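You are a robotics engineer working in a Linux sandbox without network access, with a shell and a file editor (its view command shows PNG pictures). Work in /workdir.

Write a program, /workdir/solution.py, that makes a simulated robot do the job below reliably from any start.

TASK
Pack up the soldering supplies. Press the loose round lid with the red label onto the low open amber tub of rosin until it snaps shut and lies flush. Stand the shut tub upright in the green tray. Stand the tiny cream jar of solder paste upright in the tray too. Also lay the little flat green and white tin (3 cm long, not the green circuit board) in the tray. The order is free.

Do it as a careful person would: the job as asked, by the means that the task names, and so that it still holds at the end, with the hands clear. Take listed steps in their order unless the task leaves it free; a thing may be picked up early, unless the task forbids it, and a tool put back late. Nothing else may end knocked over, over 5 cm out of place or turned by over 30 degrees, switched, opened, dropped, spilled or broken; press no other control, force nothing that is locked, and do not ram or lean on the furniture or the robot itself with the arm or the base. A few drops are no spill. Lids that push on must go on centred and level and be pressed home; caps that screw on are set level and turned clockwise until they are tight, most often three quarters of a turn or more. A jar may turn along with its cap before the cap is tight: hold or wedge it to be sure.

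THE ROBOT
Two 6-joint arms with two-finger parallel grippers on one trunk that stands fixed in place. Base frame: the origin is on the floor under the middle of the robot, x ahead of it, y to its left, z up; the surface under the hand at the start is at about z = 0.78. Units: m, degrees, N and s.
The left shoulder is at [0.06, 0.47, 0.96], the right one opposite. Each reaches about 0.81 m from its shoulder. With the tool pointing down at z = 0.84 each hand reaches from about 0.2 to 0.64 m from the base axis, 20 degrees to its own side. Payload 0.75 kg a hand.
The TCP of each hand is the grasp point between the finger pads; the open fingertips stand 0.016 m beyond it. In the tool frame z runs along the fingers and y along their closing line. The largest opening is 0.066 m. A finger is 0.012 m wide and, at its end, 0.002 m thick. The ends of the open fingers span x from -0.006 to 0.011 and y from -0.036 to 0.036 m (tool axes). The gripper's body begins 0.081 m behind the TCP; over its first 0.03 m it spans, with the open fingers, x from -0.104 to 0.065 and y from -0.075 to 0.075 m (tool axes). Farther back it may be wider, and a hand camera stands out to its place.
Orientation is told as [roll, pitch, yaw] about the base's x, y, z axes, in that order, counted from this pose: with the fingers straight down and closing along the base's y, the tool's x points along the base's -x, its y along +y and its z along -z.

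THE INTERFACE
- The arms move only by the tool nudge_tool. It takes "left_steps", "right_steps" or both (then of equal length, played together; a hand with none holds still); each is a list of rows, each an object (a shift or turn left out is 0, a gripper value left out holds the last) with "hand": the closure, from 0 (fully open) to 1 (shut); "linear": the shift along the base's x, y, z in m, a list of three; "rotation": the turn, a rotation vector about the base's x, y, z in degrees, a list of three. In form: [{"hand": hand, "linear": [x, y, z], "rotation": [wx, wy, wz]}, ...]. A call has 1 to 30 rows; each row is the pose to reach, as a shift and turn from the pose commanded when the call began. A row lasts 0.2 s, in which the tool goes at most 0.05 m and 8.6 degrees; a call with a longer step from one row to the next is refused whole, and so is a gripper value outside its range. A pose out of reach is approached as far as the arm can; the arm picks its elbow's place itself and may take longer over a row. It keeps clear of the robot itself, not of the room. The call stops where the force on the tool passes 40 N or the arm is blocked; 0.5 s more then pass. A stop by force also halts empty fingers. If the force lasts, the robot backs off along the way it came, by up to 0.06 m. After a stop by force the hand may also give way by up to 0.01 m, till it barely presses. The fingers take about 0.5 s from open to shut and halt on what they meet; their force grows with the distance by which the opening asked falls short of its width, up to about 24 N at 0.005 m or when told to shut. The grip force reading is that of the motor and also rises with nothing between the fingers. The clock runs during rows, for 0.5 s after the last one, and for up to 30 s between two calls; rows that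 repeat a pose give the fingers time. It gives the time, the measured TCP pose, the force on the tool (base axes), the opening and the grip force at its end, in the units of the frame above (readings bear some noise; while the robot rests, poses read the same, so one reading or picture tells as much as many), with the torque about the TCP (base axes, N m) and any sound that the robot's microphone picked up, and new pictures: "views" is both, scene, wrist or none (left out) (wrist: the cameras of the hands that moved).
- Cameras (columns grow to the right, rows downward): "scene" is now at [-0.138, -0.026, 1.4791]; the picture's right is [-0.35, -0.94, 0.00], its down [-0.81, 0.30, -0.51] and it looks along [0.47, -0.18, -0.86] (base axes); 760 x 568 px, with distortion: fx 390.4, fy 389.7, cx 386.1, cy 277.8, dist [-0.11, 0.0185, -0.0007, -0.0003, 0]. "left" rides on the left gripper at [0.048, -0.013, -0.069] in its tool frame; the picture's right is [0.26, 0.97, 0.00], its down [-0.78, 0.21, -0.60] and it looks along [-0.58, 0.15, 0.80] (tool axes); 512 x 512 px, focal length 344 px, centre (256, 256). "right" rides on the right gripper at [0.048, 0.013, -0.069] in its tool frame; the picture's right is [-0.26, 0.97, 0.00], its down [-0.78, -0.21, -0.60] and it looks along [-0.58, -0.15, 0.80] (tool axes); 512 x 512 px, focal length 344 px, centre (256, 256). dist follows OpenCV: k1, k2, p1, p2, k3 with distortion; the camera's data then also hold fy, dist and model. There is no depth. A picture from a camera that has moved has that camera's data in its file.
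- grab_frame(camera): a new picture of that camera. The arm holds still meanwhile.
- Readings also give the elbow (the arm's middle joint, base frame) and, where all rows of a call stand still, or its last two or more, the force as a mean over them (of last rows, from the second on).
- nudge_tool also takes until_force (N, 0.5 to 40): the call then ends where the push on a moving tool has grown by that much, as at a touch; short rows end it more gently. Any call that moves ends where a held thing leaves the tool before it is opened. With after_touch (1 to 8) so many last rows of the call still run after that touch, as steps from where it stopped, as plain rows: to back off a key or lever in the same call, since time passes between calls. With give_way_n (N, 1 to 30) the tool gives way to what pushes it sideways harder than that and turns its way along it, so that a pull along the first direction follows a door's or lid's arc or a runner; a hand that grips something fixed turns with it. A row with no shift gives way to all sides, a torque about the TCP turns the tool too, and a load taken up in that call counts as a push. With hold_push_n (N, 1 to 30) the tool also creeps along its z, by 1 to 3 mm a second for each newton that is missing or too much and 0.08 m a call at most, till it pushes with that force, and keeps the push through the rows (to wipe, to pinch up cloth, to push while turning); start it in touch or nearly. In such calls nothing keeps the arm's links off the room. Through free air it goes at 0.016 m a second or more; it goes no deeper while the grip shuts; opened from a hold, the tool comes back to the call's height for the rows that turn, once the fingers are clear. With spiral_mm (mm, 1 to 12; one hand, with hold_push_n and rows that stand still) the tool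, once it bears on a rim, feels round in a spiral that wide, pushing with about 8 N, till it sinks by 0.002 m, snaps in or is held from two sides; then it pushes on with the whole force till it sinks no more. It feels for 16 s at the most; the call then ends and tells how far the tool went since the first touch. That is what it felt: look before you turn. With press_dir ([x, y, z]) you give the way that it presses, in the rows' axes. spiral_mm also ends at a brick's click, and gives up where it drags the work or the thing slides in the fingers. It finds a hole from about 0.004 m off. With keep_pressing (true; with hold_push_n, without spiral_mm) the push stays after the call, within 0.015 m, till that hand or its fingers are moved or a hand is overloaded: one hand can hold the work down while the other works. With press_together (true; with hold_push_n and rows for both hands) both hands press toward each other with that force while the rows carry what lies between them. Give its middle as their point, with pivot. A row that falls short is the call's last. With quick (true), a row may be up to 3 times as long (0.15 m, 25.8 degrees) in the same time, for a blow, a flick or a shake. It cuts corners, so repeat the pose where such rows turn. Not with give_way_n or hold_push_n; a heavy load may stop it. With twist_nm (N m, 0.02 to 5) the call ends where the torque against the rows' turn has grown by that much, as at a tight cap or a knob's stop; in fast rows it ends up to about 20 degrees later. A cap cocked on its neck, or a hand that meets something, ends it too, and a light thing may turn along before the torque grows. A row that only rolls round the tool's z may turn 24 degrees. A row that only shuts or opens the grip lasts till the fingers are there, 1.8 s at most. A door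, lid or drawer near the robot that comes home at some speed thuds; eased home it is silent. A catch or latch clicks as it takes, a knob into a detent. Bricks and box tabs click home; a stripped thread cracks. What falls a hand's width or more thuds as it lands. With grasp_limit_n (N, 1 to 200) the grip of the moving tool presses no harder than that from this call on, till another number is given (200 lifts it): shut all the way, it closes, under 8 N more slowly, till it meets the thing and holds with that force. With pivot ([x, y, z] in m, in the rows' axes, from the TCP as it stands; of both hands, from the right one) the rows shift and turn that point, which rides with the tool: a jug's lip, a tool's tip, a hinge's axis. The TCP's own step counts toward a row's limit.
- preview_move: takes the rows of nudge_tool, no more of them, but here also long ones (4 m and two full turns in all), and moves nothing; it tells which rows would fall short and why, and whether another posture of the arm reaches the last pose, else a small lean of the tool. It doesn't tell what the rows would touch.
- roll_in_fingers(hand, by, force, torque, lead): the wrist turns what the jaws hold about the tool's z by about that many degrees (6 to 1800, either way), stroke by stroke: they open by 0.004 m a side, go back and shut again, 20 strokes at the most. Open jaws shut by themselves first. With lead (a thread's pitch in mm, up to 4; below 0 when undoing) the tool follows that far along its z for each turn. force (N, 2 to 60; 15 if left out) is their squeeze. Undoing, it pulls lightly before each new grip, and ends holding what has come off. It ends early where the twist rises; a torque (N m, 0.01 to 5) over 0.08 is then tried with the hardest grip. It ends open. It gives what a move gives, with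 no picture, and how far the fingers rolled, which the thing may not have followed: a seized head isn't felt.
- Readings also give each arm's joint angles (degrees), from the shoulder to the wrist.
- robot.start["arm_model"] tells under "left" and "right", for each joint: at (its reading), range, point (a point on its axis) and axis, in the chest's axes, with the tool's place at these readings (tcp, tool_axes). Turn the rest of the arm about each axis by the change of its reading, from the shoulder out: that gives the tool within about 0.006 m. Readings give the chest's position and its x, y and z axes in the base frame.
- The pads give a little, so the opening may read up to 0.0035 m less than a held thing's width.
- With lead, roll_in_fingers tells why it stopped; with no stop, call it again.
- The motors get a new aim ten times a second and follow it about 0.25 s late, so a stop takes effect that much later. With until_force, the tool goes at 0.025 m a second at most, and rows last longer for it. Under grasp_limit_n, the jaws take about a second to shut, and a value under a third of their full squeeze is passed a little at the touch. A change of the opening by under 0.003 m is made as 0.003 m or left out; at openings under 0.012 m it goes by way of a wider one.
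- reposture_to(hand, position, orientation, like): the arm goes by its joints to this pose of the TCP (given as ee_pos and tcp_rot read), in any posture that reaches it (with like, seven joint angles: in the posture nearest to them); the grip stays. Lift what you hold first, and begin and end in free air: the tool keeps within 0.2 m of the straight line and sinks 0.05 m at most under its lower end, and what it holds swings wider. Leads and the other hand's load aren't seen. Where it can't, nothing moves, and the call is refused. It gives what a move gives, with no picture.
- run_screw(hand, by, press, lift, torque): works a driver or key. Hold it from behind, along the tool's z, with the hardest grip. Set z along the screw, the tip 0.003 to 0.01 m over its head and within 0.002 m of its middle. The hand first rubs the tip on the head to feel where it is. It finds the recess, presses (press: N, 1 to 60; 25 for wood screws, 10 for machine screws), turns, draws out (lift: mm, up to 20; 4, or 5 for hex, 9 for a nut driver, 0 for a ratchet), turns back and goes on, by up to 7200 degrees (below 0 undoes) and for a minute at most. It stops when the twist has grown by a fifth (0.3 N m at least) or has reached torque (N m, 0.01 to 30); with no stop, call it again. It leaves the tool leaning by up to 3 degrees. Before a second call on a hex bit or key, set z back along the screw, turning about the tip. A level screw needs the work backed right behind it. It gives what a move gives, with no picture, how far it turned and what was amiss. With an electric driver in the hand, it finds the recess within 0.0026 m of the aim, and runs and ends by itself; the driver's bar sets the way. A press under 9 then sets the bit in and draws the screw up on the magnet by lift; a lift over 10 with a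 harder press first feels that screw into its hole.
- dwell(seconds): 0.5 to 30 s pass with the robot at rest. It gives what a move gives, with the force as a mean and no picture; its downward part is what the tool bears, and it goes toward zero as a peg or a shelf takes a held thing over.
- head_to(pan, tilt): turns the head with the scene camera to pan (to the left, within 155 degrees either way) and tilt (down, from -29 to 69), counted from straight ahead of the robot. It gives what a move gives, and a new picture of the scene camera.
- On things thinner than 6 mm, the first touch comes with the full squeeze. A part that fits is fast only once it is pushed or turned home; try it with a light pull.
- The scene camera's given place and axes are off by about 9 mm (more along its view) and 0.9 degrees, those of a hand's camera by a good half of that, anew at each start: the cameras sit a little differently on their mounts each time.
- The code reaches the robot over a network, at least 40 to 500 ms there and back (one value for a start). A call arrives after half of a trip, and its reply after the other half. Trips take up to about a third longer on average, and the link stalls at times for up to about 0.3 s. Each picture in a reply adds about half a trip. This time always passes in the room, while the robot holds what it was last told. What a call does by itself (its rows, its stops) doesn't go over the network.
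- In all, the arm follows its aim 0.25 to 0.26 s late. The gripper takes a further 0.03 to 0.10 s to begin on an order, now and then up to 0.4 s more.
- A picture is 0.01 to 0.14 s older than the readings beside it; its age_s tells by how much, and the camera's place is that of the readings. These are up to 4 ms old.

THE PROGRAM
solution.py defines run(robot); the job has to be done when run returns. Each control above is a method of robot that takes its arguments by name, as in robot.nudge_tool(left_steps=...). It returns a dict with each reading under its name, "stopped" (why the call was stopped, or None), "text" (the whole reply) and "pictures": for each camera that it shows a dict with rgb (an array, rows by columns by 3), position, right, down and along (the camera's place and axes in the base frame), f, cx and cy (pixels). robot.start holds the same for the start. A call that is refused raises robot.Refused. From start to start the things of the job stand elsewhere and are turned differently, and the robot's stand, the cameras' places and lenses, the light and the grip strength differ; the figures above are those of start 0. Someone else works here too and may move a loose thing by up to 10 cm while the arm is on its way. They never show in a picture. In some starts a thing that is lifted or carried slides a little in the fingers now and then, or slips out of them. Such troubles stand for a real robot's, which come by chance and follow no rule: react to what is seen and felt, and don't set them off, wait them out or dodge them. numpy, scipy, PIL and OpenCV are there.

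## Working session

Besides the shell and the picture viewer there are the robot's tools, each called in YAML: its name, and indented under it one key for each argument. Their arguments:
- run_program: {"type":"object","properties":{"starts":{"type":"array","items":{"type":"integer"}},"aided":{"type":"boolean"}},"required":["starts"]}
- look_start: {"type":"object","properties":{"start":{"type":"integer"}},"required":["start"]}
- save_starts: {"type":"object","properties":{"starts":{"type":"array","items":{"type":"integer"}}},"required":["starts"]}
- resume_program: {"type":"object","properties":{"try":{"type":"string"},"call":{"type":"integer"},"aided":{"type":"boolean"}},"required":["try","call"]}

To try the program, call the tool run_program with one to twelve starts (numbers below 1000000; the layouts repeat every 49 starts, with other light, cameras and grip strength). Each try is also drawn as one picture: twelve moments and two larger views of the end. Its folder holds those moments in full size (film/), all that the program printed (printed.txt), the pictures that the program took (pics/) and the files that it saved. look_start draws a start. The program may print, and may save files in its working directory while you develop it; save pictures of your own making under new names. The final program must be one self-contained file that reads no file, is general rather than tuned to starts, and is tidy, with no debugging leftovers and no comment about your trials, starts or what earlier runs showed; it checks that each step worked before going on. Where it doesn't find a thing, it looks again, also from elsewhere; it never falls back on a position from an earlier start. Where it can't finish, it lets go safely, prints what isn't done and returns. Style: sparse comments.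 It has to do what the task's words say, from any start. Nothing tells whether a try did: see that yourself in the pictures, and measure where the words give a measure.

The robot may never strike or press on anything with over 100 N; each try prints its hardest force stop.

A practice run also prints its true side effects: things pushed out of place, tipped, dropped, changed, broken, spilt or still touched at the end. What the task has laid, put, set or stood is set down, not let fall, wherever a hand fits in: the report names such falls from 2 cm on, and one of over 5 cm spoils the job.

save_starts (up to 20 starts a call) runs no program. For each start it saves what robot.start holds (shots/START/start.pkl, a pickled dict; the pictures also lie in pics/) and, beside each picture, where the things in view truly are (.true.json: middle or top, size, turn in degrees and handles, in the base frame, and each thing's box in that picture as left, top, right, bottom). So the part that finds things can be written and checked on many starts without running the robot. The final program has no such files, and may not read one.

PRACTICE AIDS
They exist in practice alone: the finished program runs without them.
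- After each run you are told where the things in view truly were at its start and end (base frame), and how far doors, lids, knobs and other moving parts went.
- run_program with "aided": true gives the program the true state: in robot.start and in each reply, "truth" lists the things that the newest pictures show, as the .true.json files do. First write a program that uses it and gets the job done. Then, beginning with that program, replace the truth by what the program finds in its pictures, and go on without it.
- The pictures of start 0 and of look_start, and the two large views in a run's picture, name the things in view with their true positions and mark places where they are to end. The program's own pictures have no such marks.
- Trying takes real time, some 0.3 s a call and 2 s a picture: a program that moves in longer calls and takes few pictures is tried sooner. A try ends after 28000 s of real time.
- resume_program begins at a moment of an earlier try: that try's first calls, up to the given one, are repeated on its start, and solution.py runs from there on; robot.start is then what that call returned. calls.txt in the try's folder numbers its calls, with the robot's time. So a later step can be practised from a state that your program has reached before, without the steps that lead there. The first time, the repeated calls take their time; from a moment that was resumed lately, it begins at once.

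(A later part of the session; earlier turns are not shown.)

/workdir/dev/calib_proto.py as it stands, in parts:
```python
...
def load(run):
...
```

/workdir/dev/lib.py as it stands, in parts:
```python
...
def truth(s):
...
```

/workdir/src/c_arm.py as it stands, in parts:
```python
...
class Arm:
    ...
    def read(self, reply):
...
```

```bash
cd /workdir && cat build.sh && wc -l src/* && cat src/a_geometry.py src/b_view.py
```

```text
#!/bin/bash
cd /workdir; if [ "$1" = dev ]; then cat src/[a-z]_*.py > solution.py; else cat src/[a-y]_*.py > solution.py; fi; python3 -m py_compile solution.py && rm -rf __pycache__
   99 src/a_geometry.py
  168 src/b_view.py
  119 src/c_arm.py
  103 src/d_calib.py
   46 src/z_dev.py
  535 total
"""Shuts the rosin tub and packs it, the paste jar and the wick tin into the green tray."""
import itertools

import cv2
import numpy as np
from scipy.ndimage import gaussian_filter1d, map_coordinates
from scipy.spatial.transform import Rotation

UP = np.array([0.0, 0.0, 1.0])
DOWN = np.diag([-1.0, 1.0, -1.0])
JOINTS = [0, 1, 3, 4, 5, 6]
DEG = np.pi / 180


class Trouble(Exception):
    """A step did not work out."""


def turn(vector):
    return Rotation.from_rotvec(vector).as_matrix()


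def turn_of(matrix):
    return Rotation.from_matrix(matrix).as_rotvec()


def tidy(matrix):
    return Rotation.from_matrix(matrix).as_matrix()


def wrap(angle, period=2 * np.pi):
    return (angle + period / 2) % period - period / 2


def dist(a, b):
    return float(np.hypot(a[0] - b[0], a[1] - b[1]))


def at(xy, z):
    return np.array([xy[0], xy[1], z], float)


def ring(radius, z=0.0, count=72):
    a = np.linspace(0, 2 * np.pi, count, endpoint=False)
    return np.c_[radius * np.cos(a), radius * np.sin(a), np.full(count, z)]


def oblong(length, width, corner, z):
    arc = ring(corner, z, 24) @ turn(UP * np.pi / 24).T
    return arc + np.sign(arc) * [length / 2 - corner, width / 2 - corner, 0]


def jacobian(function, x, step=1e-6):
    value = function(x)
    return value, np.stack([(function(x + step * e) - value) / step for e in np.eye(len(x))], -1)


class Chain:
    """Kinematics of one arm."""

    def __init__(self, start, side):
        model = start["arm_model"][side]
        chest = np.round(start["chest position"], 3)
        self.q0 = np.array(model["at"])[JOINTS] * DEG
        self.limits = np.array(model["range"])[JOINTS] * DEG
        axes = np.array(model["axis"])[JOINTS]
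        self.axes = axes / np.linalg.norm(axes, axis=1)[:, None]
        self.points = np.array(model["point"])[JOINTS] + chest
        self.p0 = np.array(model["tcp"]) + chest
        self.R0 = tidy(np.array(model["tool_axes"]).T)
        self.shoulder = self.points[1]
        self.hand_length = np.linalg.norm(self.p0 - self.points[4])

    def frames(self, q):
        R, t, axes, points = np.eye(3), np.zeros(3), [], []
        for axis, point, r in zip(self.axes, self.points, turn(self.axes * (q - self.q0)[:, None])):
            axes.append(R @ axis)
            points.append(R @ point + t)
            t, R = R @ (point - r @ point) + t, R @ r
        return R @ self.p0 + t, R @ self.R0, np.array(axes), np.array(points)

    def forward(self, q):
        return self.frames(q)[:2]

    def jacobian(self, q):
        p, _, axes, points = self.frames(q)
        return np.vstack([np.cross(axes, p - points).T, axes.T])

    def inverse(self, p, R, q):
        q = np.array(q, float)
        for _ in range(60):
            here, facing = self.forward(q)
            error = np.r_[p - here, turn_of(R @ facing.T)]
            if np.abs(error).max() < 1e-6:
                return q
            J = self.jacobian(q)
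            step = np.linalg.solve(J.T @ J + 1e-6 * np.eye(6), J.T @ error)
            q += step * min(1, 0.3 / np.abs(step).max())
        raise Trouble("a pose is out of reach")


FINGER_TIP = 0.0155
FINGER_MIDDLE = 0.0033
OPEN = 0.066
WOOD = np.array([120.0, 101.0, 84.0])


def finger_shape(sign, gap, margin=0.0, length=0.06):
    """Corners of one finger in the tool frame."""
    corners = []
    for h in (0.0, length):
        for x in (-0.002 - 0.36 * h - margin, 0.0086 + 0.25 * h + margin):
            for y in (-margin, 0.002 + 0.5 * h + margin):
                corners.append([x, sign * (gap / 2 + y), FINGER_TIP - h + margin])
    return np.array(corners)


class View:
    """A picture with its camera's pose and colour maps that do not depend on the light."""

    def __init__(self, picture, table, pose=None, mount=None, gap=OPEN):
        self.rgb = np.asarray(picture["rgb"])
        self.c, self.R = pose or self.stated_pose(picture)
        self.focal = np.array([picture["f"], picture.get("fy", picture["f"])])
        self.centre = np.array([picture["cx"], picture["cy"]]) - 0.5
        self.distortion = picture.get("dist")
        self.table = table
        self.clear = np.ones(self.rgb.shape[:2], np.uint8)
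        if mount:
            for sign in (-1, 1):
                corners = self.pixels((finger_shape(sign, gap, 0.0015, 0.055) - mount[0]) @ mount[1])
                cv2.fillConvexPoly(self.clear, cv2.convexHull(corners.astype(np.int32)), 0)
            self.clear[int(0.8 * len(self.clear)):] = 0
        self.balance()

    @staticmethod
    def stated_pose(picture):
        axes = np.array([picture["right"], picture["down"], picture["along"]]).T
        return np.array(picture["position"], float), tidy(axes)

    def pixels(self, local):
        xy = local[..., :2] / np.maximum(local[..., 2:], 1e-3)
        if self.distortion is not None:
            r2 = np.minimum((xy ** 2).sum(-1, keepdims=True), 2.5)
            xy = xy * (1 + self.distortion[0] * r2 + self.distortion[1] * r2 ** 2)
        return xy * self.focal + self.centre

    def project(self, points):
        return self.pixels((points - self.c) @ self.R)

    @staticmethod
    def sample(image, pixels, order=1):
        return map_coordinates(image, [pixels[..., 1], pixels[..., 0]], order=order, mode="constant")

    def sees(self, points):
        return self.sample(self.clear, self.project(points), 0) > 0

    def balance(self):
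        plan = Plan((0.38, 0.0), 0.3, 0.004, self.table)
        pixels = plan.of(self, self.rgb)[plan.of(self, self.clear) > 0].astype(float) + 1
        rg, gb = np.log(pixels[:, 0] / pixels[:, 1]), np.log(pixels[:, 1] / pixels[:, 2])
        wood = (rg > 0.05) & (rg < 0.4) & (gb > 0.03) & (gb < 0.5)
        gain = WOOD / np.median(pixels[wood], 0) if wood.sum() > 60 else np.ones(3)
        r, g, b = np.moveaxis(cv2.GaussianBlur(self.rgb * gain, (0, 0), 0.6).astype(np.float32) + 4, -1, 0)
        self.light = (r + g + b) / np.float32(WOOD.sum() + 12)
        self.warm = (r - g) / (r + g)
        self.yellow = (g - b) / (g + b)

    def colour(self, name):
        """How much each pixel has of a colour, from 0 to 1."""
        def above(values, low, high):
            return np.clip((values - low) / (high - low), 0, 1)

        if name == "red":
            return above(self.warm - 0.3 * self.yellow, 0.12, 0.5)
        if name == "amber":
            return above(self.yellow, 0.15, 0.45) * above(self.warm, -0.06, 0.0) * above(-self.warm, -0.35, -0.25)
        if name == "gold":
            return np.maximum(self.colour("red"), self.colour("amber"))
        if name == "green":
            return above(-self.warm, -0.02, 0.16) * above(self.yellow, -0.08, -0.02)
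        if name == "cream":
            return above(self.light, 1.15, 1.6) * above(-np.abs(self.warm - 0.04), -0.1, -0.06) * above(
                -np.abs(self.yellow - 0.11), -0.2, -0.13)
        return above(-np.abs(self.warm - 0.085), -0.075, -0.05) * above(
            -np.abs(self.yellow - 0.09), -0.13, -0.08) * above(self.light, 0.25, 0.4)


class Plan:
    """A square grid on a level plane, onto which pictures are drawn as seen from above."""

    def __init__(self, centre, half, cell, z):
        self.cell = cell
        self.corner = np.array(centre[:2]) - half
        steps = np.arange(int(2 * half / cell) + 1) * cell
        x, y = np.meshgrid(self.corner[0] + steps, self.corner[1] + steps)
        self.points = np.dstack([x, y, np.full_like(x, z)])
        self.view = self.pixels = None

    def of(self, view, image):
        if view is not self.view:
            self.view, self.pixels = view, np.clip(view.project(self.points), -9, 9999).astype(np.float32)
        return cv2.remap(image, self.pixels, None, cv2.INTER_LINEAR)

    def place(self, cells):
        return self.corner + np.asarray(cells) * self.cell

    def mean(self, image, outer, inner=0.0):
        n = int(outer / self.cell) + 1
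        r = np.hypot(*np.mgrid[-n:n + 1, -n:n + 1]) * self.cell
        kernel = ((r <= outer) & (r >= inner)).astype(np.float32)
        return cv2.filter2D(image.astype(np.float32), -1, kernel / kernel.sum(), borderType=cv2.BORDER_CONSTANT)


def outline_edges(view, image, points, reach, count=90):
    """Looks across the outline of the projected points for the edge where the image falls off."""
    pixels = view.project(points)
    hull = cv2.convexHull(pixels.astype(np.float32), returnPoints=False).ravel()
    following = np.roll(hull, -1)
    sides = pixels[following] - pixels[hull]
    lengths = np.linalg.norm(sides, axis=1) + 1e-9
    ends = np.cumsum(lengths)
    along = (np.arange(count) + 0.5) / count * ends[-1]
    side = np.searchsorted(ends, along)
    share = (1 - (ends[side] - along) / lengths[side])[:, None]
    first, second = hull[side], following[side]
    spots = pixels[first] + share * sides[side]
    normals = sides[side][:, ::-1] * [1, -1] / lengths[side][:, None]
    normals *= np.sign(((spots - spots.mean(0)) * normals).sum())
    scale = view.focal[0] / np.linalg.norm(points.mean(0) - view.c)
    offsets = np.arange(-1, 1.001, 0.025) * max(3.0, reach * scale)
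    probes = spots[:, None] + offsets[:, None] * normals[:, None]
    step = offsets[1] - offsets[0]
    fall = -gaussian_filter1d(view.sample(image, probes), max(1.0, 1 / step), order=1, mode="nearest") / step
    visible = view.sample(view.clear, probes, 0).all(1)
    found = spots + offsets[fall.argmax(1), None] * normals
    good = visible & (fall.max(1) > 0.03)

    def misses(moved):
        pixels = view.project(moved)
        return (((1 - share) * pixels[first] + share * pixels[second] - found) * normals).sum(1)[good]

    return misses, int(visible.sum()), count


def fit_outline(views, parts, x, spread, reaches):
    """Fits x so that each part (colour, x -> points) has the outline that the views show.

    Gives x, the share of the visible outline that agrees, and the share that is visible.
    """
    start, x = np.array(x, float), np.array(x, float)
    prior = 1 / np.array(spread) ** 2
    images = [(view, view.colour(colour), shape) for view in views for colour, shape in parts]
    for reach in reaches:
        edges = [(outline_edges(view, image, shape(x), reach), shape) for view, image, shape in images]

        def misses(y):
            return np.concatenate([edge[0](shape(y)) for edge, shape in edges])

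        for _ in range(4):
            r, J = jacobian(misses, x)
            if len(r) < 10:
                return x, 0.0, 0.0
            weights = 1 / (1 + (r / max(0.5, 1.5 * np.median(np.abs(r)))) ** 2)
            x -= np.linalg.solve((J.T * weights) @ J + np.diag(prior), (J.T * weights) @ r + prior * (x - start))
    visible, total = np.sum([edge[1:] for edge, _ in edges], 0)
    return x, (np.abs(misses(x)) < 1.6).sum() / visible, visible / total
```

```bash
cd /workdir && cat src/c_arm.py src/d_calib.py src/z_dev.py dev/lib.py
```

```text
# How far each joint's aim has to lead before friction lets it move.
SLACK = np.array([0.14, 1.2, 0.5, 0.15, 0.28, 0.25]) * DEG


def facing(heading, tilt=0.0, bank=0.0):
    """The tool pointing down, its camera looking along the heading, its fingers leaning that way by tilt."""
    return turn(UP * heading) @ turn([0, -tilt, 0]) @ turn([bank, 0, 0]) @ DOWN


class Arm:
    """Moves one arm by its readings, making up for friction and for the offsets of its joints."""

    def __init__(self, robot, side):
        self.robot, self.side = robot, side
        self.sign = 1 if side == "left" else -1
        self.stated = Chain(robot.start, side)
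        self.true = Chain(robot.start, side)
        c, R = View.stated_pose(robot.start["pictures"][side])
        self.stated_mount = (self.stated.R0.T @ (c - self.stated.p0), self.stated.R0.T @ R)
        self.mount = self.stated_mount
        self.bias, self.slack = np.zeros(3), np.zeros(6)
        self.read(robot.start)

    def read(self, reply):
        self.reply = reply
        p = np.array(reply[self.side + "_ee_pos"])
        R = Rotation.from_euler("xyz", reply[self.side + "_tcp_rot"], degrees=True).as_matrix() @ DOWN
        picture = (reply.get("pictures") or {}).get(self.side)
        if picture:
            c, camera = View.stated_pose(picture)
            R = camera @ self.stated_mount[1].T
            self.bias = c - R @ self.stated_mount[0] - p
        self.q = self.stated.inverse(p + self.bias, R, np.array(reply[self.side + "_joint angles"])[JOINTS] * DEG)
        self.p, self.R = self.true.forward(self.q)
        self.gap = reply[self.side + "_finger_gap"]

    def send(self, aims, hand=None, **options):
        """Plays joint aims as rows; tells why the call was stopped, if it was."""
        p0, R0 = self.stated.forward(self.q + self.slack)
        rows = []
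        for aim in aims:
            p, R = self.stated.forward(aim)
            rows.append({"linear": (p - p0).tolist(), "rotation": (turn_of(R @ R0.T) / DEG).tolist()})
            if hand is not None:
                rows[-1]["hand"] = float(hand)
        before = self.q
        self.read(self.robot.nudge_tool(**{self.side + "_steps": rows}, **options))
        moved = self.q - before
        slack = np.zeros(6) if self.reply["stopped"] else aims[-1] - self.q
        sliding = np.clip(np.abs(moved) / (0.4 * DEG) - 0.2, 0, 1)
        self.slack = np.clip(slack + sliding * (np.sign(moved) * SLACK - slack), -1.5 * SLACK, 1.5 * SLACK)
        return self.reply["stopped"]

    def hold(self, rows=1, hand=None, **options):
        return self.send([self.q + self.slack] * rows, hand, **options)

    def set_gap(self, gap, **options):
        self.hold(2, np.clip(1 - gap / OPEN, 0, 1), **options)

    def path(self, p, R, step):
        shift, twist = p - self.p, turn_of(R @ self.R.T)
        count = int(max(1, np.ceil(np.linalg.norm(shift) / step), np.ceil(np.linalg.norm(twist) / (5 * DEG))))
        q, slack, aims = self.q, self.slack, []
        for share in np.arange(1, count + 1) / count:
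            ahead = self.true.inverse(self.p + share * shift, turn(share * twist) @ self.R, q)
            change = np.clip((ahead - q) / (0.1 * DEG) * SLACK, -2 * SLACK, 2 * SLACK)
            q, slack = ahead, np.clip(slack + change, -SLACK, SLACK)
            aims.append(q + slack)
        return aims

    def move(self, p, R=None, step=0.022):
        R = self.R if R is None else R
        stops = 0
        while stops < 3:
            aims = self.path(p, R, step)
            if self.send(aims[:30]):
                stops, step = stops + 1, step / 2
            elif len(aims) <= 30:
                return
        raise Trouble(f"the {self.side} arm is held up")

    def trim(self, p, R):
        """One small correction; the stiff shoulder rests where the other joints can do it."""
        error, J = np.r_[p - self.p, turn_of(R @ self.R.T)], self.true.jacobian(self.q)
        change = np.linalg.solve(J, error)
        if abs(change[1]) < 0.35 * DEG:
            weights, others = np.array([1, 1, 1, 0.04, 0.04, 0.04]), [0, 2, 3, 4, 5]
            change[1] = 0
            change[others] = np.linalg.lstsq(J[:, others] * weights[:, None], error * weights, rcond=None)[0]
        way = np.sign(change) * (np.abs(change) > np.array([0.025, 0.05, 0.04, 0.12, 0.07, 0.3]) * DEG)
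        slack = np.where(way != 0, way * np.maximum(way * self.slack, 0.8 * SLACK),
                         np.clip(self.slack, -0.5 * SLACK, 0.5 * SLACK))
        return self.send([self.q + np.clip(0.9 * change * np.abs(way), -2 * DEG, 2 * DEG) + slack])

    def error(self, p, R):
        """How far the tool is from p: along its heading, along its closing line, and up."""
        across = R[:, 1]
        return np.array([np.cross(across, UP), across, UP]) @ (self.p - p)

    def settle(self, p, R, tolerance, tries=12):
        for _ in range(tries):
            if np.all(np.abs(self.error(p, R)) <= tolerance) and np.linalg.norm(turn_of(R @ self.R.T)) < 1.2 * DEG:
                return True
            self.trim(p, R)
        return bool(np.all(np.abs(self.error(p, R)) <= tolerance))

    def view(self, table):
        self.hold(views="wrist")
        pose = self.p + self.R @ self.mount[0], self.R @ self.mount[1]
        return View(self.reply["pictures"][self.side], table, pose, self.mount, self.gap)

    def outward(self, xy):
        return np.arctan2(xy[1] - self.true.shoulder[1], xy[0] - self.true.shoulder[0])

    def stretch(self, p, R):
        """The distance from the shoulder to the wrist."""
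        return np.linalg.norm(p - self.true.hand_length * R[:, 2] - self.true.shoulder)


def grain(view):
    """Marks of the wood grain: their rays from the camera, descriptors and places on the table."""
    ray = view.R @ [0, -0.2, 1]
    plan = Plan(view.c + ray * (view.table - view.c[2]) / ray[2], 0.19, 0.0007, view.table)
    wood = (cv2.blur(view.colour("wood"), (5, 5)) > 0.6).astype(np.uint8) & view.clear
    wood = cv2.erode(cv2.morphologyEx(wood, cv2.MORPH_CLOSE, np.ones((5, 5))), np.ones((11, 11)), borderValue=0)
    image = plan.of(view, np.clip(view.light * 110, 0, 255).astype(np.uint8))
    marks, descriptors = cv2.SIFT_create(1200, contrastThreshold=0.008).detectAndCompute(image, plan.of(view, wood))
    places = plan.place(np.reshape([mark.pt for mark in marks], (-1, 2)))
    local = (np.c_[places, np.full(len(places), view.table)] - view.c) @ view.R
    return local / local[:, 2:], descriptors, places


def shared_grain(first, second):
    if min(len(first[0]), len(second[0])) < 30:
        return None
    pairs = np.array([(a.queryIdx, a.trainIdx) for a, b in cv2.BFMatcher().knnMatch(first[1], second[1], k=2)
                      if a.distance < 0.8 * b.distance and dist(first[2][a.queryIdx], second[2][a.trainIdx]) < 0.12])
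    if len(pairs) < 20:
        return None
    _, agree = cv2.findHomography(first[2][pairs[:, 0]], second[2][pairs[:, 1]], cv2.RANSAC, 0.0009)
    if agree is None or agree.sum() < 20:
        return None
    pairs = np.random.default_rng(0).permutation(pairs[agree.ravel() > 0])[:60]
    return first[0][pairs[:, 0]], second[0][pairs[:, 1]]


def fit_arms(arms, shots, table):
    """Finds the joints' offsets, the cameras' mounts and the table's height under which all shots agree."""
    links = [(i, j, shared_grain(shots[i]["grain"], shots[j]["grain"]))
             for i, j in itertools.combinations(range(len(shots)), 2)]
    links = [link for link in links if link[2]]
    linked = [shots[k]["arm"] for k in {k for link in links for k in link[:2]}]
    if any(linked.count(arm) < 5 for arm in arms):
        return None

    def mount(arm, y):
        return arm.stated_mount[0] + y[9:12], turn(y[6:9]) @ arm.stated_mount[1]

    def misses(x):
        cameras, out = [], []
        for shot in shots:
            y = x[12 * arms.index(shot["arm"]):]
            (p, R), (c, camera) = shot["arm"].stated.forward(shot["q"] + y[:6]), mount(shot["arm"], y)
            cameras.append((p + R @ c, R @ camera))
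        for i, j, (a, b) in links:
            rays = a @ cameras[i][1].T
            points = cameras[i][0] + rays * (table + x[-1] - cameras[i][0][2]) / rays[:, 2:]
            local = (points - cameras[j][0]) @ cameras[j][1]
            out.append((local[:, :2] / local[:, 2:] - b[:, :2]).ravel())
        return np.concatenate(out) * shots[0]["view"].focal[0]

    prior = 60 / np.array(([0.02, 0.004, 0.004, 0.04, 0.04, 0.04] + [0.008] * 3 + [0.004] * 3) * 2 + [0.002]) ** 2
    x = np.zeros(25)
    for _ in range(10):
        r, J = jacobian(misses, x)
        weights = 4 / (1 + (r / max(0.7, 3 * np.median(np.abs(r)))) ** 2)
        x -= np.linalg.solve((J.T * weights) @ J + np.diag(prior), (J.T * weights) @ r + prior * x)
    if np.median(np.abs(misses(x))) > 0.8:
        return None
    for k, arm in enumerate(arms):
        y = x[12 * k:]
        c, camera = mount(arm, y)
        shift, twist = fit_fingers([shot["view"] for shot in shots if shot["arm"] is arm], c, camera)
        arm.true.q0 = arm.stated.q0 - y[:6]
        arm.true.p0, arm.true.R0 = arm.stated.p0 + arm.stated.R0 @ shift, arm.stated.R0 @ twist
        arm.mount = twist.T @ (c - shift), twist.T @ camera
        arm.p, arm.R = arm.true.forward(arm.q)
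    return table + x[-1]


def fit_fingers(views, c, camera):
    """Where the open fingertips are seen to be, as a shift and a turn of the tool frame."""
    view = views[0]
    image = np.median([np.log(v.light * (1 + v.warm) ** 2) for v in views], 0)
    lines = []
    for sign in (-1, 1):
        corner = np.array([-0.00175, sign * 0.03283, 0.0152])
        lines += [(sign, corner, corner + [0.0105, 0, 0]),
                  (sign, corner, corner + 0.035 * np.array([-0.359, sign * 0.099, -1]))]

    def spots(x):
        share = np.linspace(0.15, 0.85, 14)[:, None]
        points = np.array([a + share * (b - a) for _, a, b in lines]) @ turn(UP * x[3]).T + x[:3]
        return view.pixels((points - c) @ camera)

    x, prior = np.zeros(4), 1 / np.array([0.001, 0.001, 0.001, 0.02]) ** 2
    for reach in (14, 8, 3):
        pixels = spots(x)
        normals = (pixels[:, -1] - pixels[:, 0])[:, ::-1] * [1, -1]
        normals *= -(np.sign(normals[:, 0]) * [line[0] for line in lines] / np.linalg.norm(normals, axis=1))[:, None]
        offsets = np.arange(-reach, reach, 0.1)
        profiles = view.sample(image, pixels[:, :, None] + offsets[:, None] * normals[:, None, None])
        found = offsets[gaussian_filter1d(profiles, 7, order=1, mode="nearest").argmax(-1)]
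        for _ in range(4):
            r, J = jacobian(lambda y: (((spots(y) - pixels) * normals[:, None]).sum(-1) - found).ravel(), x)
            weights = 1 / (1 + (r / max(0.5, np.median(np.abs(r)))) ** 2)
            x -= np.linalg.solve((J.T * weights) @ J + np.diag(prior), (J.T * weights) @ r + prior * x)
    if np.median(np.abs(r)) > 0.7:
        x[:] = 0
    return x[:3], turn(UP * x[3])


import pickle, time
np.set_printoptions(precision=2,suppress=True,linewidth=200,sign=' ')
SURVEY=[(0.26,0.15,0.22,50,-5,0),(0.36,0.17,0.16,-35,0,0),(0.42,0.13,0.13,5,25,0),(0.33,0.05,0.17,30,10,15),(0.30,0.12,0.12,0,-10,-12),(0.24,0.10,0.2,-15,0,0),(0.33,0.24,0.14,20,-10,0)]
def names(tr):
    th={}
    for t in tr:
        n=t['name']
        if n=='lid': n='lid' if t['size'][0]>0.05 else 'jarlid'
        th[{'rosin tub':'tub','solder wick tin':'tin','solder paste jar':'jar','tray for finished repairs':'tray'}.get(n,n)]=t
    return th
def park(a): 
    p=np.array([0.33,a.sign*0.42,1.0]); a.move(p,facing(a.outward(p)))
def calibrate(robot,arms):
    shots=[];table=0.78
    for a in arms: a.move(at(a.p,max(a.p[2],1.0)))
    park(arms[1])
    for a in arms:
        for x,y,h,yaw,tilt,bank in SURVEY:
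            p=np.array([x,a.sign*y,table+h]); a.move(p,facing(a.outward(p)+a.sign*yaw*DEG,tilt*DEG,a.sign*bank*DEG))
            v=a.view(table); shots.append(dict(arm=a,q=a.q,view=v,grain=grain(v),pic=a.reply['pictures'][a.side],truth=a.reply.get('truth'),reply={k:v for k,v in a.reply.items() if k.startswith(a.side)}))
        park(a)
    t=time.time();table=fit_arms(arms,shots,table); print('table',table,round(time.time()-t,1))
    for a in []: print(a.side,(a.stated.q0-a.true.q0)/DEG,'mount',(a.mount[0])*1000,'finger',a.stated.R0.T@(a.true.p0-a.stated.p0)*1000,turn_of(a.stated.R0.T@a.true.R0)[2]/DEG)
    return table,shots
def run(robot):
    arms=[Arm(robot,s) for s in ('left','right')]
    table,shots=calibrate(robot,arms)
    D=[]
    for s in shots:
        a=s['arm'];p,R=a.true.forward(s['q']);D.append(('survey',a.side,s['pic'],(p+R@a.mount[0],R@a.mount[1]),a.mount,dict(names(s['truth']),reply=s['reply'])))
    r=robot.head_to(pan=0,tilt=54);T=names(r['truth']);D.append(('scene','',r['pictures']['scene'],None,None,T))
    for a in arms:
        for n in ('lid','tub','tin','jar','tray'):
            xy=T[n]['centre'];r=dist(xy,a.true.shoulder)
            if r>0.66: continue
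            tilt=np.arcsin(np.clip((r-0.54)/0.2,0,1))
            for h,yaw in ((0.2,0.3),(0.11,0),(0.07,-0.2)) if n!='tray' else ((0.22,0),(0.13,0)):
                R=facing(a.outward(xy)+yaw,tilt);p=at(xy,table+0.01)-R[:,2]*h+R[:,0]*0.15*h
                a.move(p,R);v=a.view(table);T.update(names(a.reply['truth']))
                if a.reply['stopped']: print('stop')
                D.append((n,a.side,a.reply['pictures'][a.side],(v.c,v.R),a.mount,dict(T,reply={k:v for k,v in a.reply.items() if k.startswith(a.side)})))
            a.move(at(a.p,0.9))
        park(a)
    pickle.dump((table,D),open('log.pkl','wb'))
import glob,sys,pickle,time,json
for _f in sorted(glob.glob('/workdir/src/[a-y]_*.py')): exec(compile(open(_f).read(),_f,'exec'))
np.set_printoptions(precision=2,suppress=True,linewidth=200,sign=' ')
def truth(s):
    th={}
    for c in ['scene','left','right']:
        for t in json.load(open(f'/workdir/shots/{s}/pics/000_{c}.true.json'))['things']:
            n=t['name']
            if n=='lid': n='lid' if t['size'][0]>0.05 else 'jarlid'
            th[{'rosin tub':'tub','solder wick tin':'tin','solder paste jar':'jar','tray for finished repairs':'tray'}.get(n,n)]=t
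    return th
```

View /workdir/start0/pics/000_scene.png

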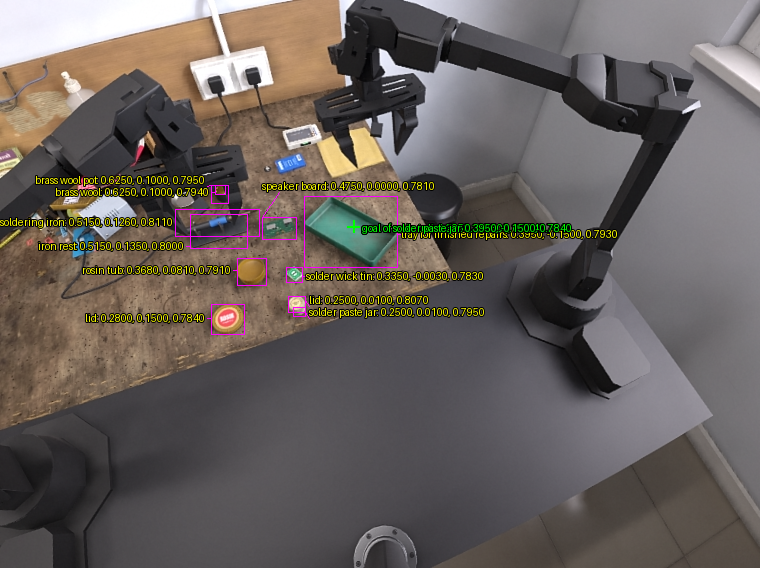

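```bash
cd /workdir && ls runs runs/009_start29 && cat dev/chk.py dev/tile.py && python3 -c "
exec(open('dev/lib.py').read())
T=truth(0)
for k,v in T.items(): print(k,{a:b for a,b in v.items() if a not in ('name',)})
"
```

```text
runs:
003_start0
004_start0
004_start2
005_start0
006_start0
007_start0
008_start23
008_start6
009_start14
009_start23
009_start29

runs/009_start29:
calls.txt
film
film.png
log.pkl
pics
printed.txt
solution.py
from lib import *
for s in (6,23):
    st=pickle.load(open(f'../shots/{s}/start.pkl','rb'))
    for side in ('left','right'):
        ch=Chain(st,side);c,R=View.stated_pose(st['pictures'][side]);print(s,side,ch.R0.T@(c-ch.p0)*1000,st['pictures'][side]['f'])
for run in sys.argv[1:]:
    table,D=pickle.load(open(f'../runs/{run}/log.pkl','rb'))
    for n,side,pic,pose,mount,T in D:
        if n not in('lid','tub','tin'): continue
        v=View(pic,table,pose,mount);c=np.array(T[n]['centre']);c[2]=table
        if n=='lid': r=fit_outline([v],[('red',lambda x:ring(0.019,0.008)+x)],c,[0.01]*3,(0.008,0.004,0.002,0.001))
        if n=='tub': r=fit_outline([v],[('amber',lambda x:np.vstack([ring(0.0292,0.0214),ring(0.0273)])+x)],c,[0.01]*3,(0.008,0.004,0.002,0.001))
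        if n=='tin': r=fit_outline([v],[('green',lambda x:oblong(0.0278,0.0202,0.002,0.0062)@turn(UP*T[n]['yaw']*DEG).T+x)],c,[0.01]*3,(0.008,0.004,0.002,0.001))
        w=(r[0]+[0,0,{'lid':.008,'tub':.02,'tin':.006}[n]]-v.c);fixed=r[0]+w*(table-r[0][2])/w[2]
        print(run,n,side,(r[0]-c)*1000,'fixed z',(fixed-c)[:2]*1000,np.round(r[1:],2))
import cv2,numpy as np,sys
# usage: tile.py out ncol size files...
out,nc,sz=sys.argv[1],int(sys.argv[2]),int(sys.argv[3])
ims=[]
for f in sys.argv[4:]:
    im=cv2.imread(f); h,w=im.shape[:2]; s=sz/max(h,w)
    im=cv2.resize(im,None,fx=s,fy=s,interpolation=cv2.INTER_AREA if s<1 else cv2.INTER_CUBIC)
    c=np.zeros((sz,sz,3),np.uint8); c[:im.shape[0],:im.shape[1]]=im[:sz,:sz]
    cv2.putText(c,f.split('/')[-1][:-4],(4,sz-6),0,0.5,(0,255,255),1); ims.append(c)
while len(ims)%nc: ims.append(ims[0]*0)
cv2.imwrite(out,np.vstack([np.hstack(ims[i:i+nc]) for i in range(0,len(ims),nc)]))
tub {'centre': [0.368, 0.081, 0.791], 'size': [0.058, 0.055, 0.022], 'yaw': 105.0, 'tilt': 0, 'foot_top_z': [0.78, 0.802]}
tin {'centre': [0.335, -0.003, 0.783], 'size': [0.029, 0.021, 0.006], 'yaw': -154.0, 'tilt': 0, 'foot_top_z': [0.78, 0.786], 'box': [461, 17, 499, 64]}
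finished tray {'top': [0.395, -0.15, 0.784], 'size': [0.094, 0.184], 'yaw': -56.0}
jar {'centre': [0.25, 0.01, 0.795], 'size': [0.028, 0.027, 0.029], 'yaw': -90.0, 'tilt': 0, 'foot_top_z': [0.78, 0.809]}
jarlid {'centre': [0.25, 0.01, 0.807], 'size': [0.033, 0.031, 0.009], 'yaw': -90.0, 'tilt': 0, 'foot_top_z': [0.802, 0.811]}
lid {'centre': [0.28, 0.15, 0.784], 'size': [0.064, 0.062, 0.008], 'yaw': -90.0, 'tilt': 0, 'foot_top_z': [0.78, 0.788]}
tray {'centre': [0.395, -0.15, 0.793], 'size': [0.1, 0.19, 0.026], 'yaw': -56.0, 'tilt': 0, 'foot_top_z': [0.78, 0.806], 'box': [221, 31, 403, 232]}
soldering iron {'centre': [0.515, 0.126, 0.811], 'size': [0.018, 0.018, 0.19], 'yaw': 0.0, 'tilt': 90, 'foot_top_z': [0.799, 0.823]}
speaker board {'centre': [0.475, 0.0, 0.781], 'size': [0.07, 0.044, 0.002], 'yaw': -90.0, 'tilt': 0, 'foot_top_z': [0.78, 0.782], 'box': [469, 159, 500, 167]}
iron rest {'centre': [0.515, 0.135, 0.8], 'size': [0.128, 0.054, 0.04], 'yaw': -90.0, 'tilt': 0, 'foot_top_z': [0.78, 0.82]}
brass wool {'centre': [0.625, 0.1, 0.794], 'corners': [[0.646, 0.092, 0.796], [0.628, 0.122, 0.797], [0.604, 0.108, 0.796], [0.622, 0.078, 0.797]], 'top_z': 0.804}
brass wool pot {'centre': [0.625, 0.1, 0.795], 'size': [0.056, 0.053, 0.03], 'yaw': -90.0, 'tilt': 0, 'foot_top_z': [0.78, 0.81]}
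```

```bash
cd /workdir/dev && python3 -c "
from lib import *
table,D=pickle.load(open('../runs/009_start29/log.pkl','rb'))
ims=[]
for i,d in enumerate(D):
    print(i,d[0],d[1],end='; ')
sel=[i for i,d in enumerate(D) if d[0] in('lid','tub','tin','jar')][2::3][:6]
ims=[cv2.resize(D[i][2]['rgb'],(400,400),interpolation=cv2.INTER_AREA) for i in sel]
while len(ims)<6: ims.append(ims[0]*0)
cv2.imwrite('/tmp/a.png',np.vstack([np.hstack(ims[:3]),np.hstack(ims[3:6])])[...,::-1])
"
```

```text
0 survey left; 1 survey left; 2 survey left; 3 survey left; 4 survey left; 5 survey left; 6 survey left; 7 survey right; 8 survey right; 9 survey right; 10 survey right; 11 survey right; 12 survey right; 13 survey right; 14 scene ; 15 lid left; 16 lid left; 17 lid left; 18 tub left; 19 tub left; 20 tub left; 21 jar left; 22 jar left; 23 jar left; 24 lid right; 25 lid right; 26 lid right; 27 tin right; 28 tin right; 29 tin right; 30 jar right; 31 jar right; 32 jar right; 33 tray right; 34 tray right; 
```

View /tmp/a.png

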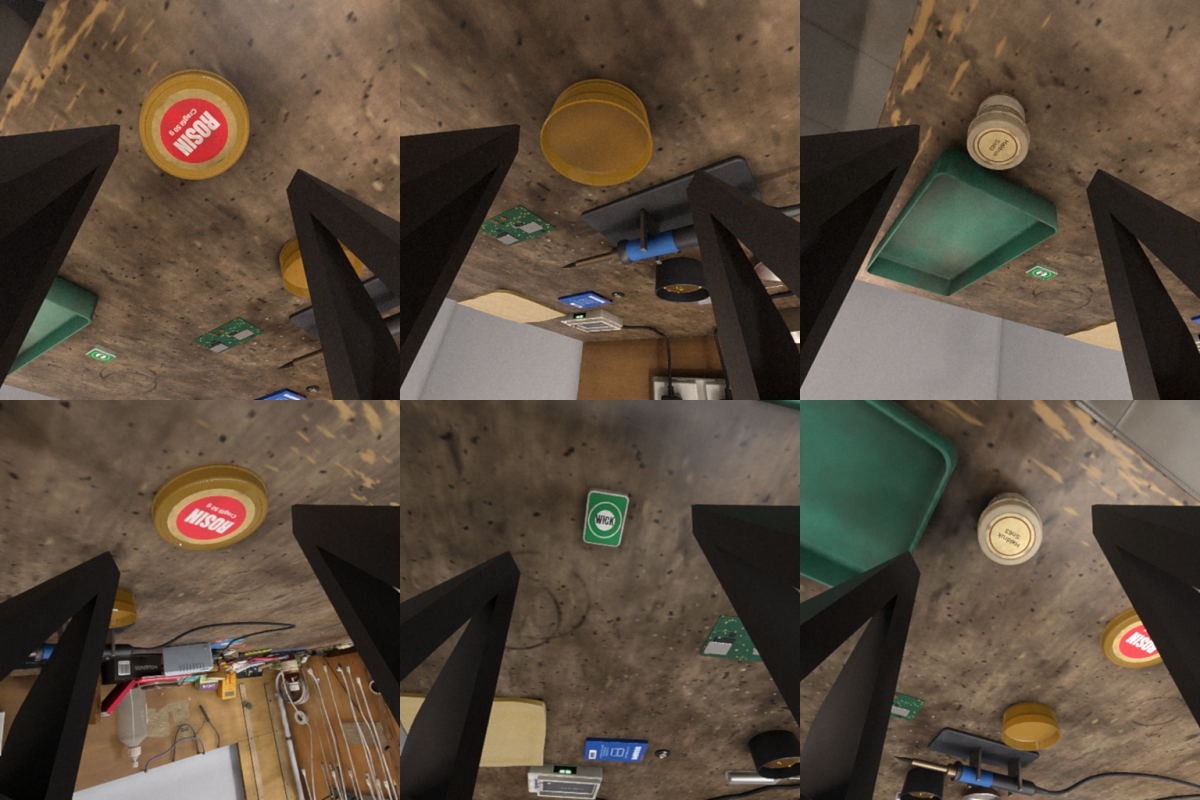

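```bash
cd /workdir/dev && python3 -c "
from lib import *
for s in range(40):
    T=truth(s)
    print(s,*[f\"{n}({T[n]['centre'][0]:.2f},{T[n]['centre'][1]:.2f},{T[n]['yaw']:.0f})\" for n in ('lid','tub','jar','tin','tray') if n in T], {tuple(T[n]['size']) for n in ('lid',) if n in T})
"; cat ../runs/009_start29/calls.txt | head -5
```

```text
0 lid(0.28,0.15,-90) tub(0.37,0.08,105) jar(0.25,0.01,-90) tin(0.34,-0.00,-154) tray(0.40,-0.15,-56) {(0.064, 0.062, 0.008)}
1 lid(0.33,0.10,-90) tub(0.37,-0.03,-34) jar(0.30,-0.04,-90) tin(0.47,0.03,24) tray(0.47,-0.22,-169) {(0.064, 0.062, 0.008)}
2 lid(0.28,0.15,-90) tub(0.35,0.06,-109) jar(0.25,0.01,-90) tin(0.42,0.05,135) tray(0.33,-0.16,-12) {(0.064, 0.062, 0.008)}
3 lid(0.33,0.15,-90) tub(0.41,0.04,-66) jar(0.30,0.01,-90) tin(0.42,-0.02,164) tray(0.44,-0.14,-88) {(0.064, 0.062, 0.008)}
4 lid(0.28,0.10,-90) tub(0.27,-0.12,98) jar(0.25,-0.04,-90) tin(0.38,-0.06,32) tray(0.41,-0.23,-4) {(0.064, 0.062, 0.008)}
5 lid(0.33,0.15,-90) tub(0.46,0.11,-26) jar(0.30,0.01,-90) tin(0.47,0.01,-116) tray(0.35,-0.14,55) {(0.064, 0.062, 0.008)}
6 lid(0.38,0.10,-90) tub(0.51,0.08,68) jar(0.35,-0.04,-90) tin(0.50,0.00,94) tray(0.52,-0.24,8) {(0.064, 0.062, 0.008)}
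7 lid(0.33,0.05,-90) tub(0.41,0.07,17) jar(0.30,-0.09,-90) tin(0.46,-0.01,130) tray(0.42,-0.21,86) {(0.064, 0.062, 0.008)}
8 lid(0.38,0.10,-90) tub(0.45,-0.04,-43) jar(0.35,-0.04,-90) tin(0.51,0.06,77) tray(0.51,-0.21,87) {(0.064, 0.062, 0.008)}
9 lid(0.28,0.05,-90) tub(0.38,-0.03,11) jar(0.25,-0.09,-90) tin(0.37,-0.10,-32) tray(0.41,-0.22,-70) {(0.064, 0.062, 0.008)}
10 lid(0.38,0.10,-90) tub(0.53,0.09,-139) jar(0.35,-0.04,-90) tin(0.46,-0.02,-149) tray(0.47,-0.23,12) {(0.064, 0.062, 0.008)}
11 lid(0.33,0.05,-90) tub(0.41,0.05,12) jar(0.30,-0.09,-90) tin(0.34,-0.04,-9) tray(0.38,-0.29,32) {(0.064, 0.062, 0.008)}
12 lid(0.28,0.15,-90) tub(0.42,0.14,-87) jar(0.25,0.01,-90) tin(0.32,-0.02,172) tray(0.39,-0.19,-77) {(0.064, 0.062, 0.008)}
13 lid(0.33,0.10,-90) tub(0.47,0.11,-130) jar(0.30,-0.04,-90) tin(0.38,-0.03,-140) tray(0.42,-0.17,-106) {(0.064, 0.062, 0.008)}
14 lid(0.33,0.15,-90) tub(0.42,0.19,-13) jar(0.30,0.01,-90) tin(0.43,-0.02,19) tray(0.31,-0.16,-163) {(0.064, 0.062, 0.008)}
15 lid(0.38,0.10,-90) tub(0.47,0.06,-77) jar(0.35,-0.04,-90) tin(0.44,-0.06,-115) tray(0.44,-0.22,-78) {(0.064, 0.062, 0.008)}
16 lid(0.33,0.10,-90) tub(0.42,0.09,49) jar(0.30,-0.04,-90) tin(0.46,-0.18,91) tray(0.33,-0.17,99) {(0.064, 0.062, 0.008)}
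17 lid(0.33,0.10,-90) tub(0.39,0.02,-173) jar(0.30,-0.04,-90) tin(0.46,0.03,-131) tray(0.41,-0.15,171) {(0.064, 0.062, 0.008)}
18 lid(0.33,0.15,-90) tub(0.40,-0.04,58) jar(0.30,0.01,-90) tin(0.46,0.11,52) tray(0.46,-0.16,86) {(0.064, 0.062, 0.008)}
19 lid(0.33,0.10,-90) tub(0.46,0.09,115) jar(0.30,-0.04,-90) tin(0.41,-0.10,152) tray(0.39,-0.24,-53) {(0.064, 0.062, 0.008)}
20 lid(0.38,0.05,-90) tub(0.49,0.00,-100) jar(0.35,-0.09,-90) tin(0.41,-0.03,-140) tray(0.37,-0.26,-156) {(0.064, 0.062, 0.008)}
21 lid(0.33,0.15,-90) tub(0.28,0.07,-94) jar(0.30,0.01,-90) tin(0.48,-0.03,166) tray(0.37,-0.14,-89) {(0.064, 0.062, 0.008)}
22 lid(0.33,0.05,-90) tub(0.43,-0.03,-87) jar(0.30,-0.09,-90) tin(0.42,-0.14,-89) tray(0.46,-0.27,95) {(0.064, 0.062, 0.008)}
23 tub(0.52,0.10,159) jar(0.35,0.01,-90) tin(0.37,-0.04,60) tray(0.43,-0.18,40) set()
24 lid(0.28,0.10,-90) tub(0.32,0.02,23) jar(0.25,-0.04,-90) tin(0.41,0.02,-127) tray(0.35,-0.18,37) {(0.064, 0.062, 0.008)}
25 lid(0.38,0.15,-90) tub(0.50,0.12,-25) jar(0.35,0.01,-90) tin(0.42,0.07,119) tray(0.38,-0.13,58) {(0.064, 0.062, 0.008)}
26 lid(0.28,0.15,-90) tub(0.39,0.11,150) jar(0.25,0.01,-90) tin(0.37,-0.01,-176) tray(0.36,-0.12,-99) {(0.064, 0.062, 0.008)}
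27 lid(0.33,0.10,-90) tub(0.38,-0.02,154) jar(0.30,-0.04,-90) tin(0.41,0.07,-138) tray(0.41,-0.21,-171) {(0.064, 0.062, 0.008)}
28 lid(0.33,0.15,-90) tub(0.46,0.11,-86) jar(0.30,0.01,-90) tin(0.41,0.04,47) tray(0.42,-0.14,162) {(0.064, 0.062, 0.008)}
29 tub(0.52,0.09,-126) jar(0.35,-0.04,-90) tin(0.49,-0.18,180) tray(0.38,-0.17,-2) set()
30 lid(0.33,0.10,-90) tub(0.45,0.02,-139) jar(0.30,-0.04,-90) tin(0.42,-0.08,-98) tray(0.47,-0.24,97) {(0.064, 0.062, 0.008)}
31 lid(0.28,0.15,-90) tub(0.44,0.07,165) jar(0.25,0.01,-90) tin(0.30,0.08,-89) tray(0.34,-0.13,-148) {(0.064, 0.062, 0.008)}
32 lid(0.28,0.05,-90) tub(0.37,0.01,-117) jar(0.25,-0.09,-90) tin(0.33,-0.06,-139) tray(0.34,-0.27,69) {(0.064, 0.062, 0.008)}
33 lid(0.28,0.10,-90) tub(0.40,0.07,85) jar(0.25,-0.04,-90) tin(0.31,0.04,158) tray(0.41,-0.21,170) {(0.064, 0.062, 0.008)}
34 lid(0.33,0.10,-90) tub(0.38,-0.02,-153) jar(0.30,-0.04,-90) tin(0.45,-0.01,170) tray(0.46,-0.18,-114) {(0.064, 0.062, 0.008)}
35 lid(0.33,0.15,-90) tub(0.49,0.12,-91) jar(0.30,0.01,-90) tin(0.46,0.05,-119) tray(0.45,-0.18,-7) {(0.064, 0.062, 0.008)}
36 lid(0.33,0.10,-90) tub(0.48,0.10,62) jar(0.30,-0.04,-90) tin(0.37,-0.02,-88) tray(0.41,-0.20,126) {(0.064, 0.062, 0.008)}
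37 lid(0.28,0.10,-90) tub(0.44,0.04,-156) jar(0.25,-0.04,-90) tin(0.31,-0.07,65) tray(0.37,-0.20,-81) {(0.064, 0.062, 0.008)}
38 lid(0.33,0.15,-90) tub(0.42,0.09,-162) jar(0.30,0.01,-90) tin(0.47,-0.02,-43) tray(0.39,-0.17,-26) {(0.064, 0.062, 0.008)}
39 lid(0.33,0.10,-90) tub(0.43,0.04,120) jar(0.30,-0.04,-90) tin(0.49,-0.04,81) tray(0.40,-0.19,-130) {(0.064, 0.062, 0.008)}
1 1.3 s nudge_tool
2 2.2 s nudge_tool
3 4.5 s nudge_tool
4 10.3 s nudge_tool
5 11.1 s nudge_tool
```

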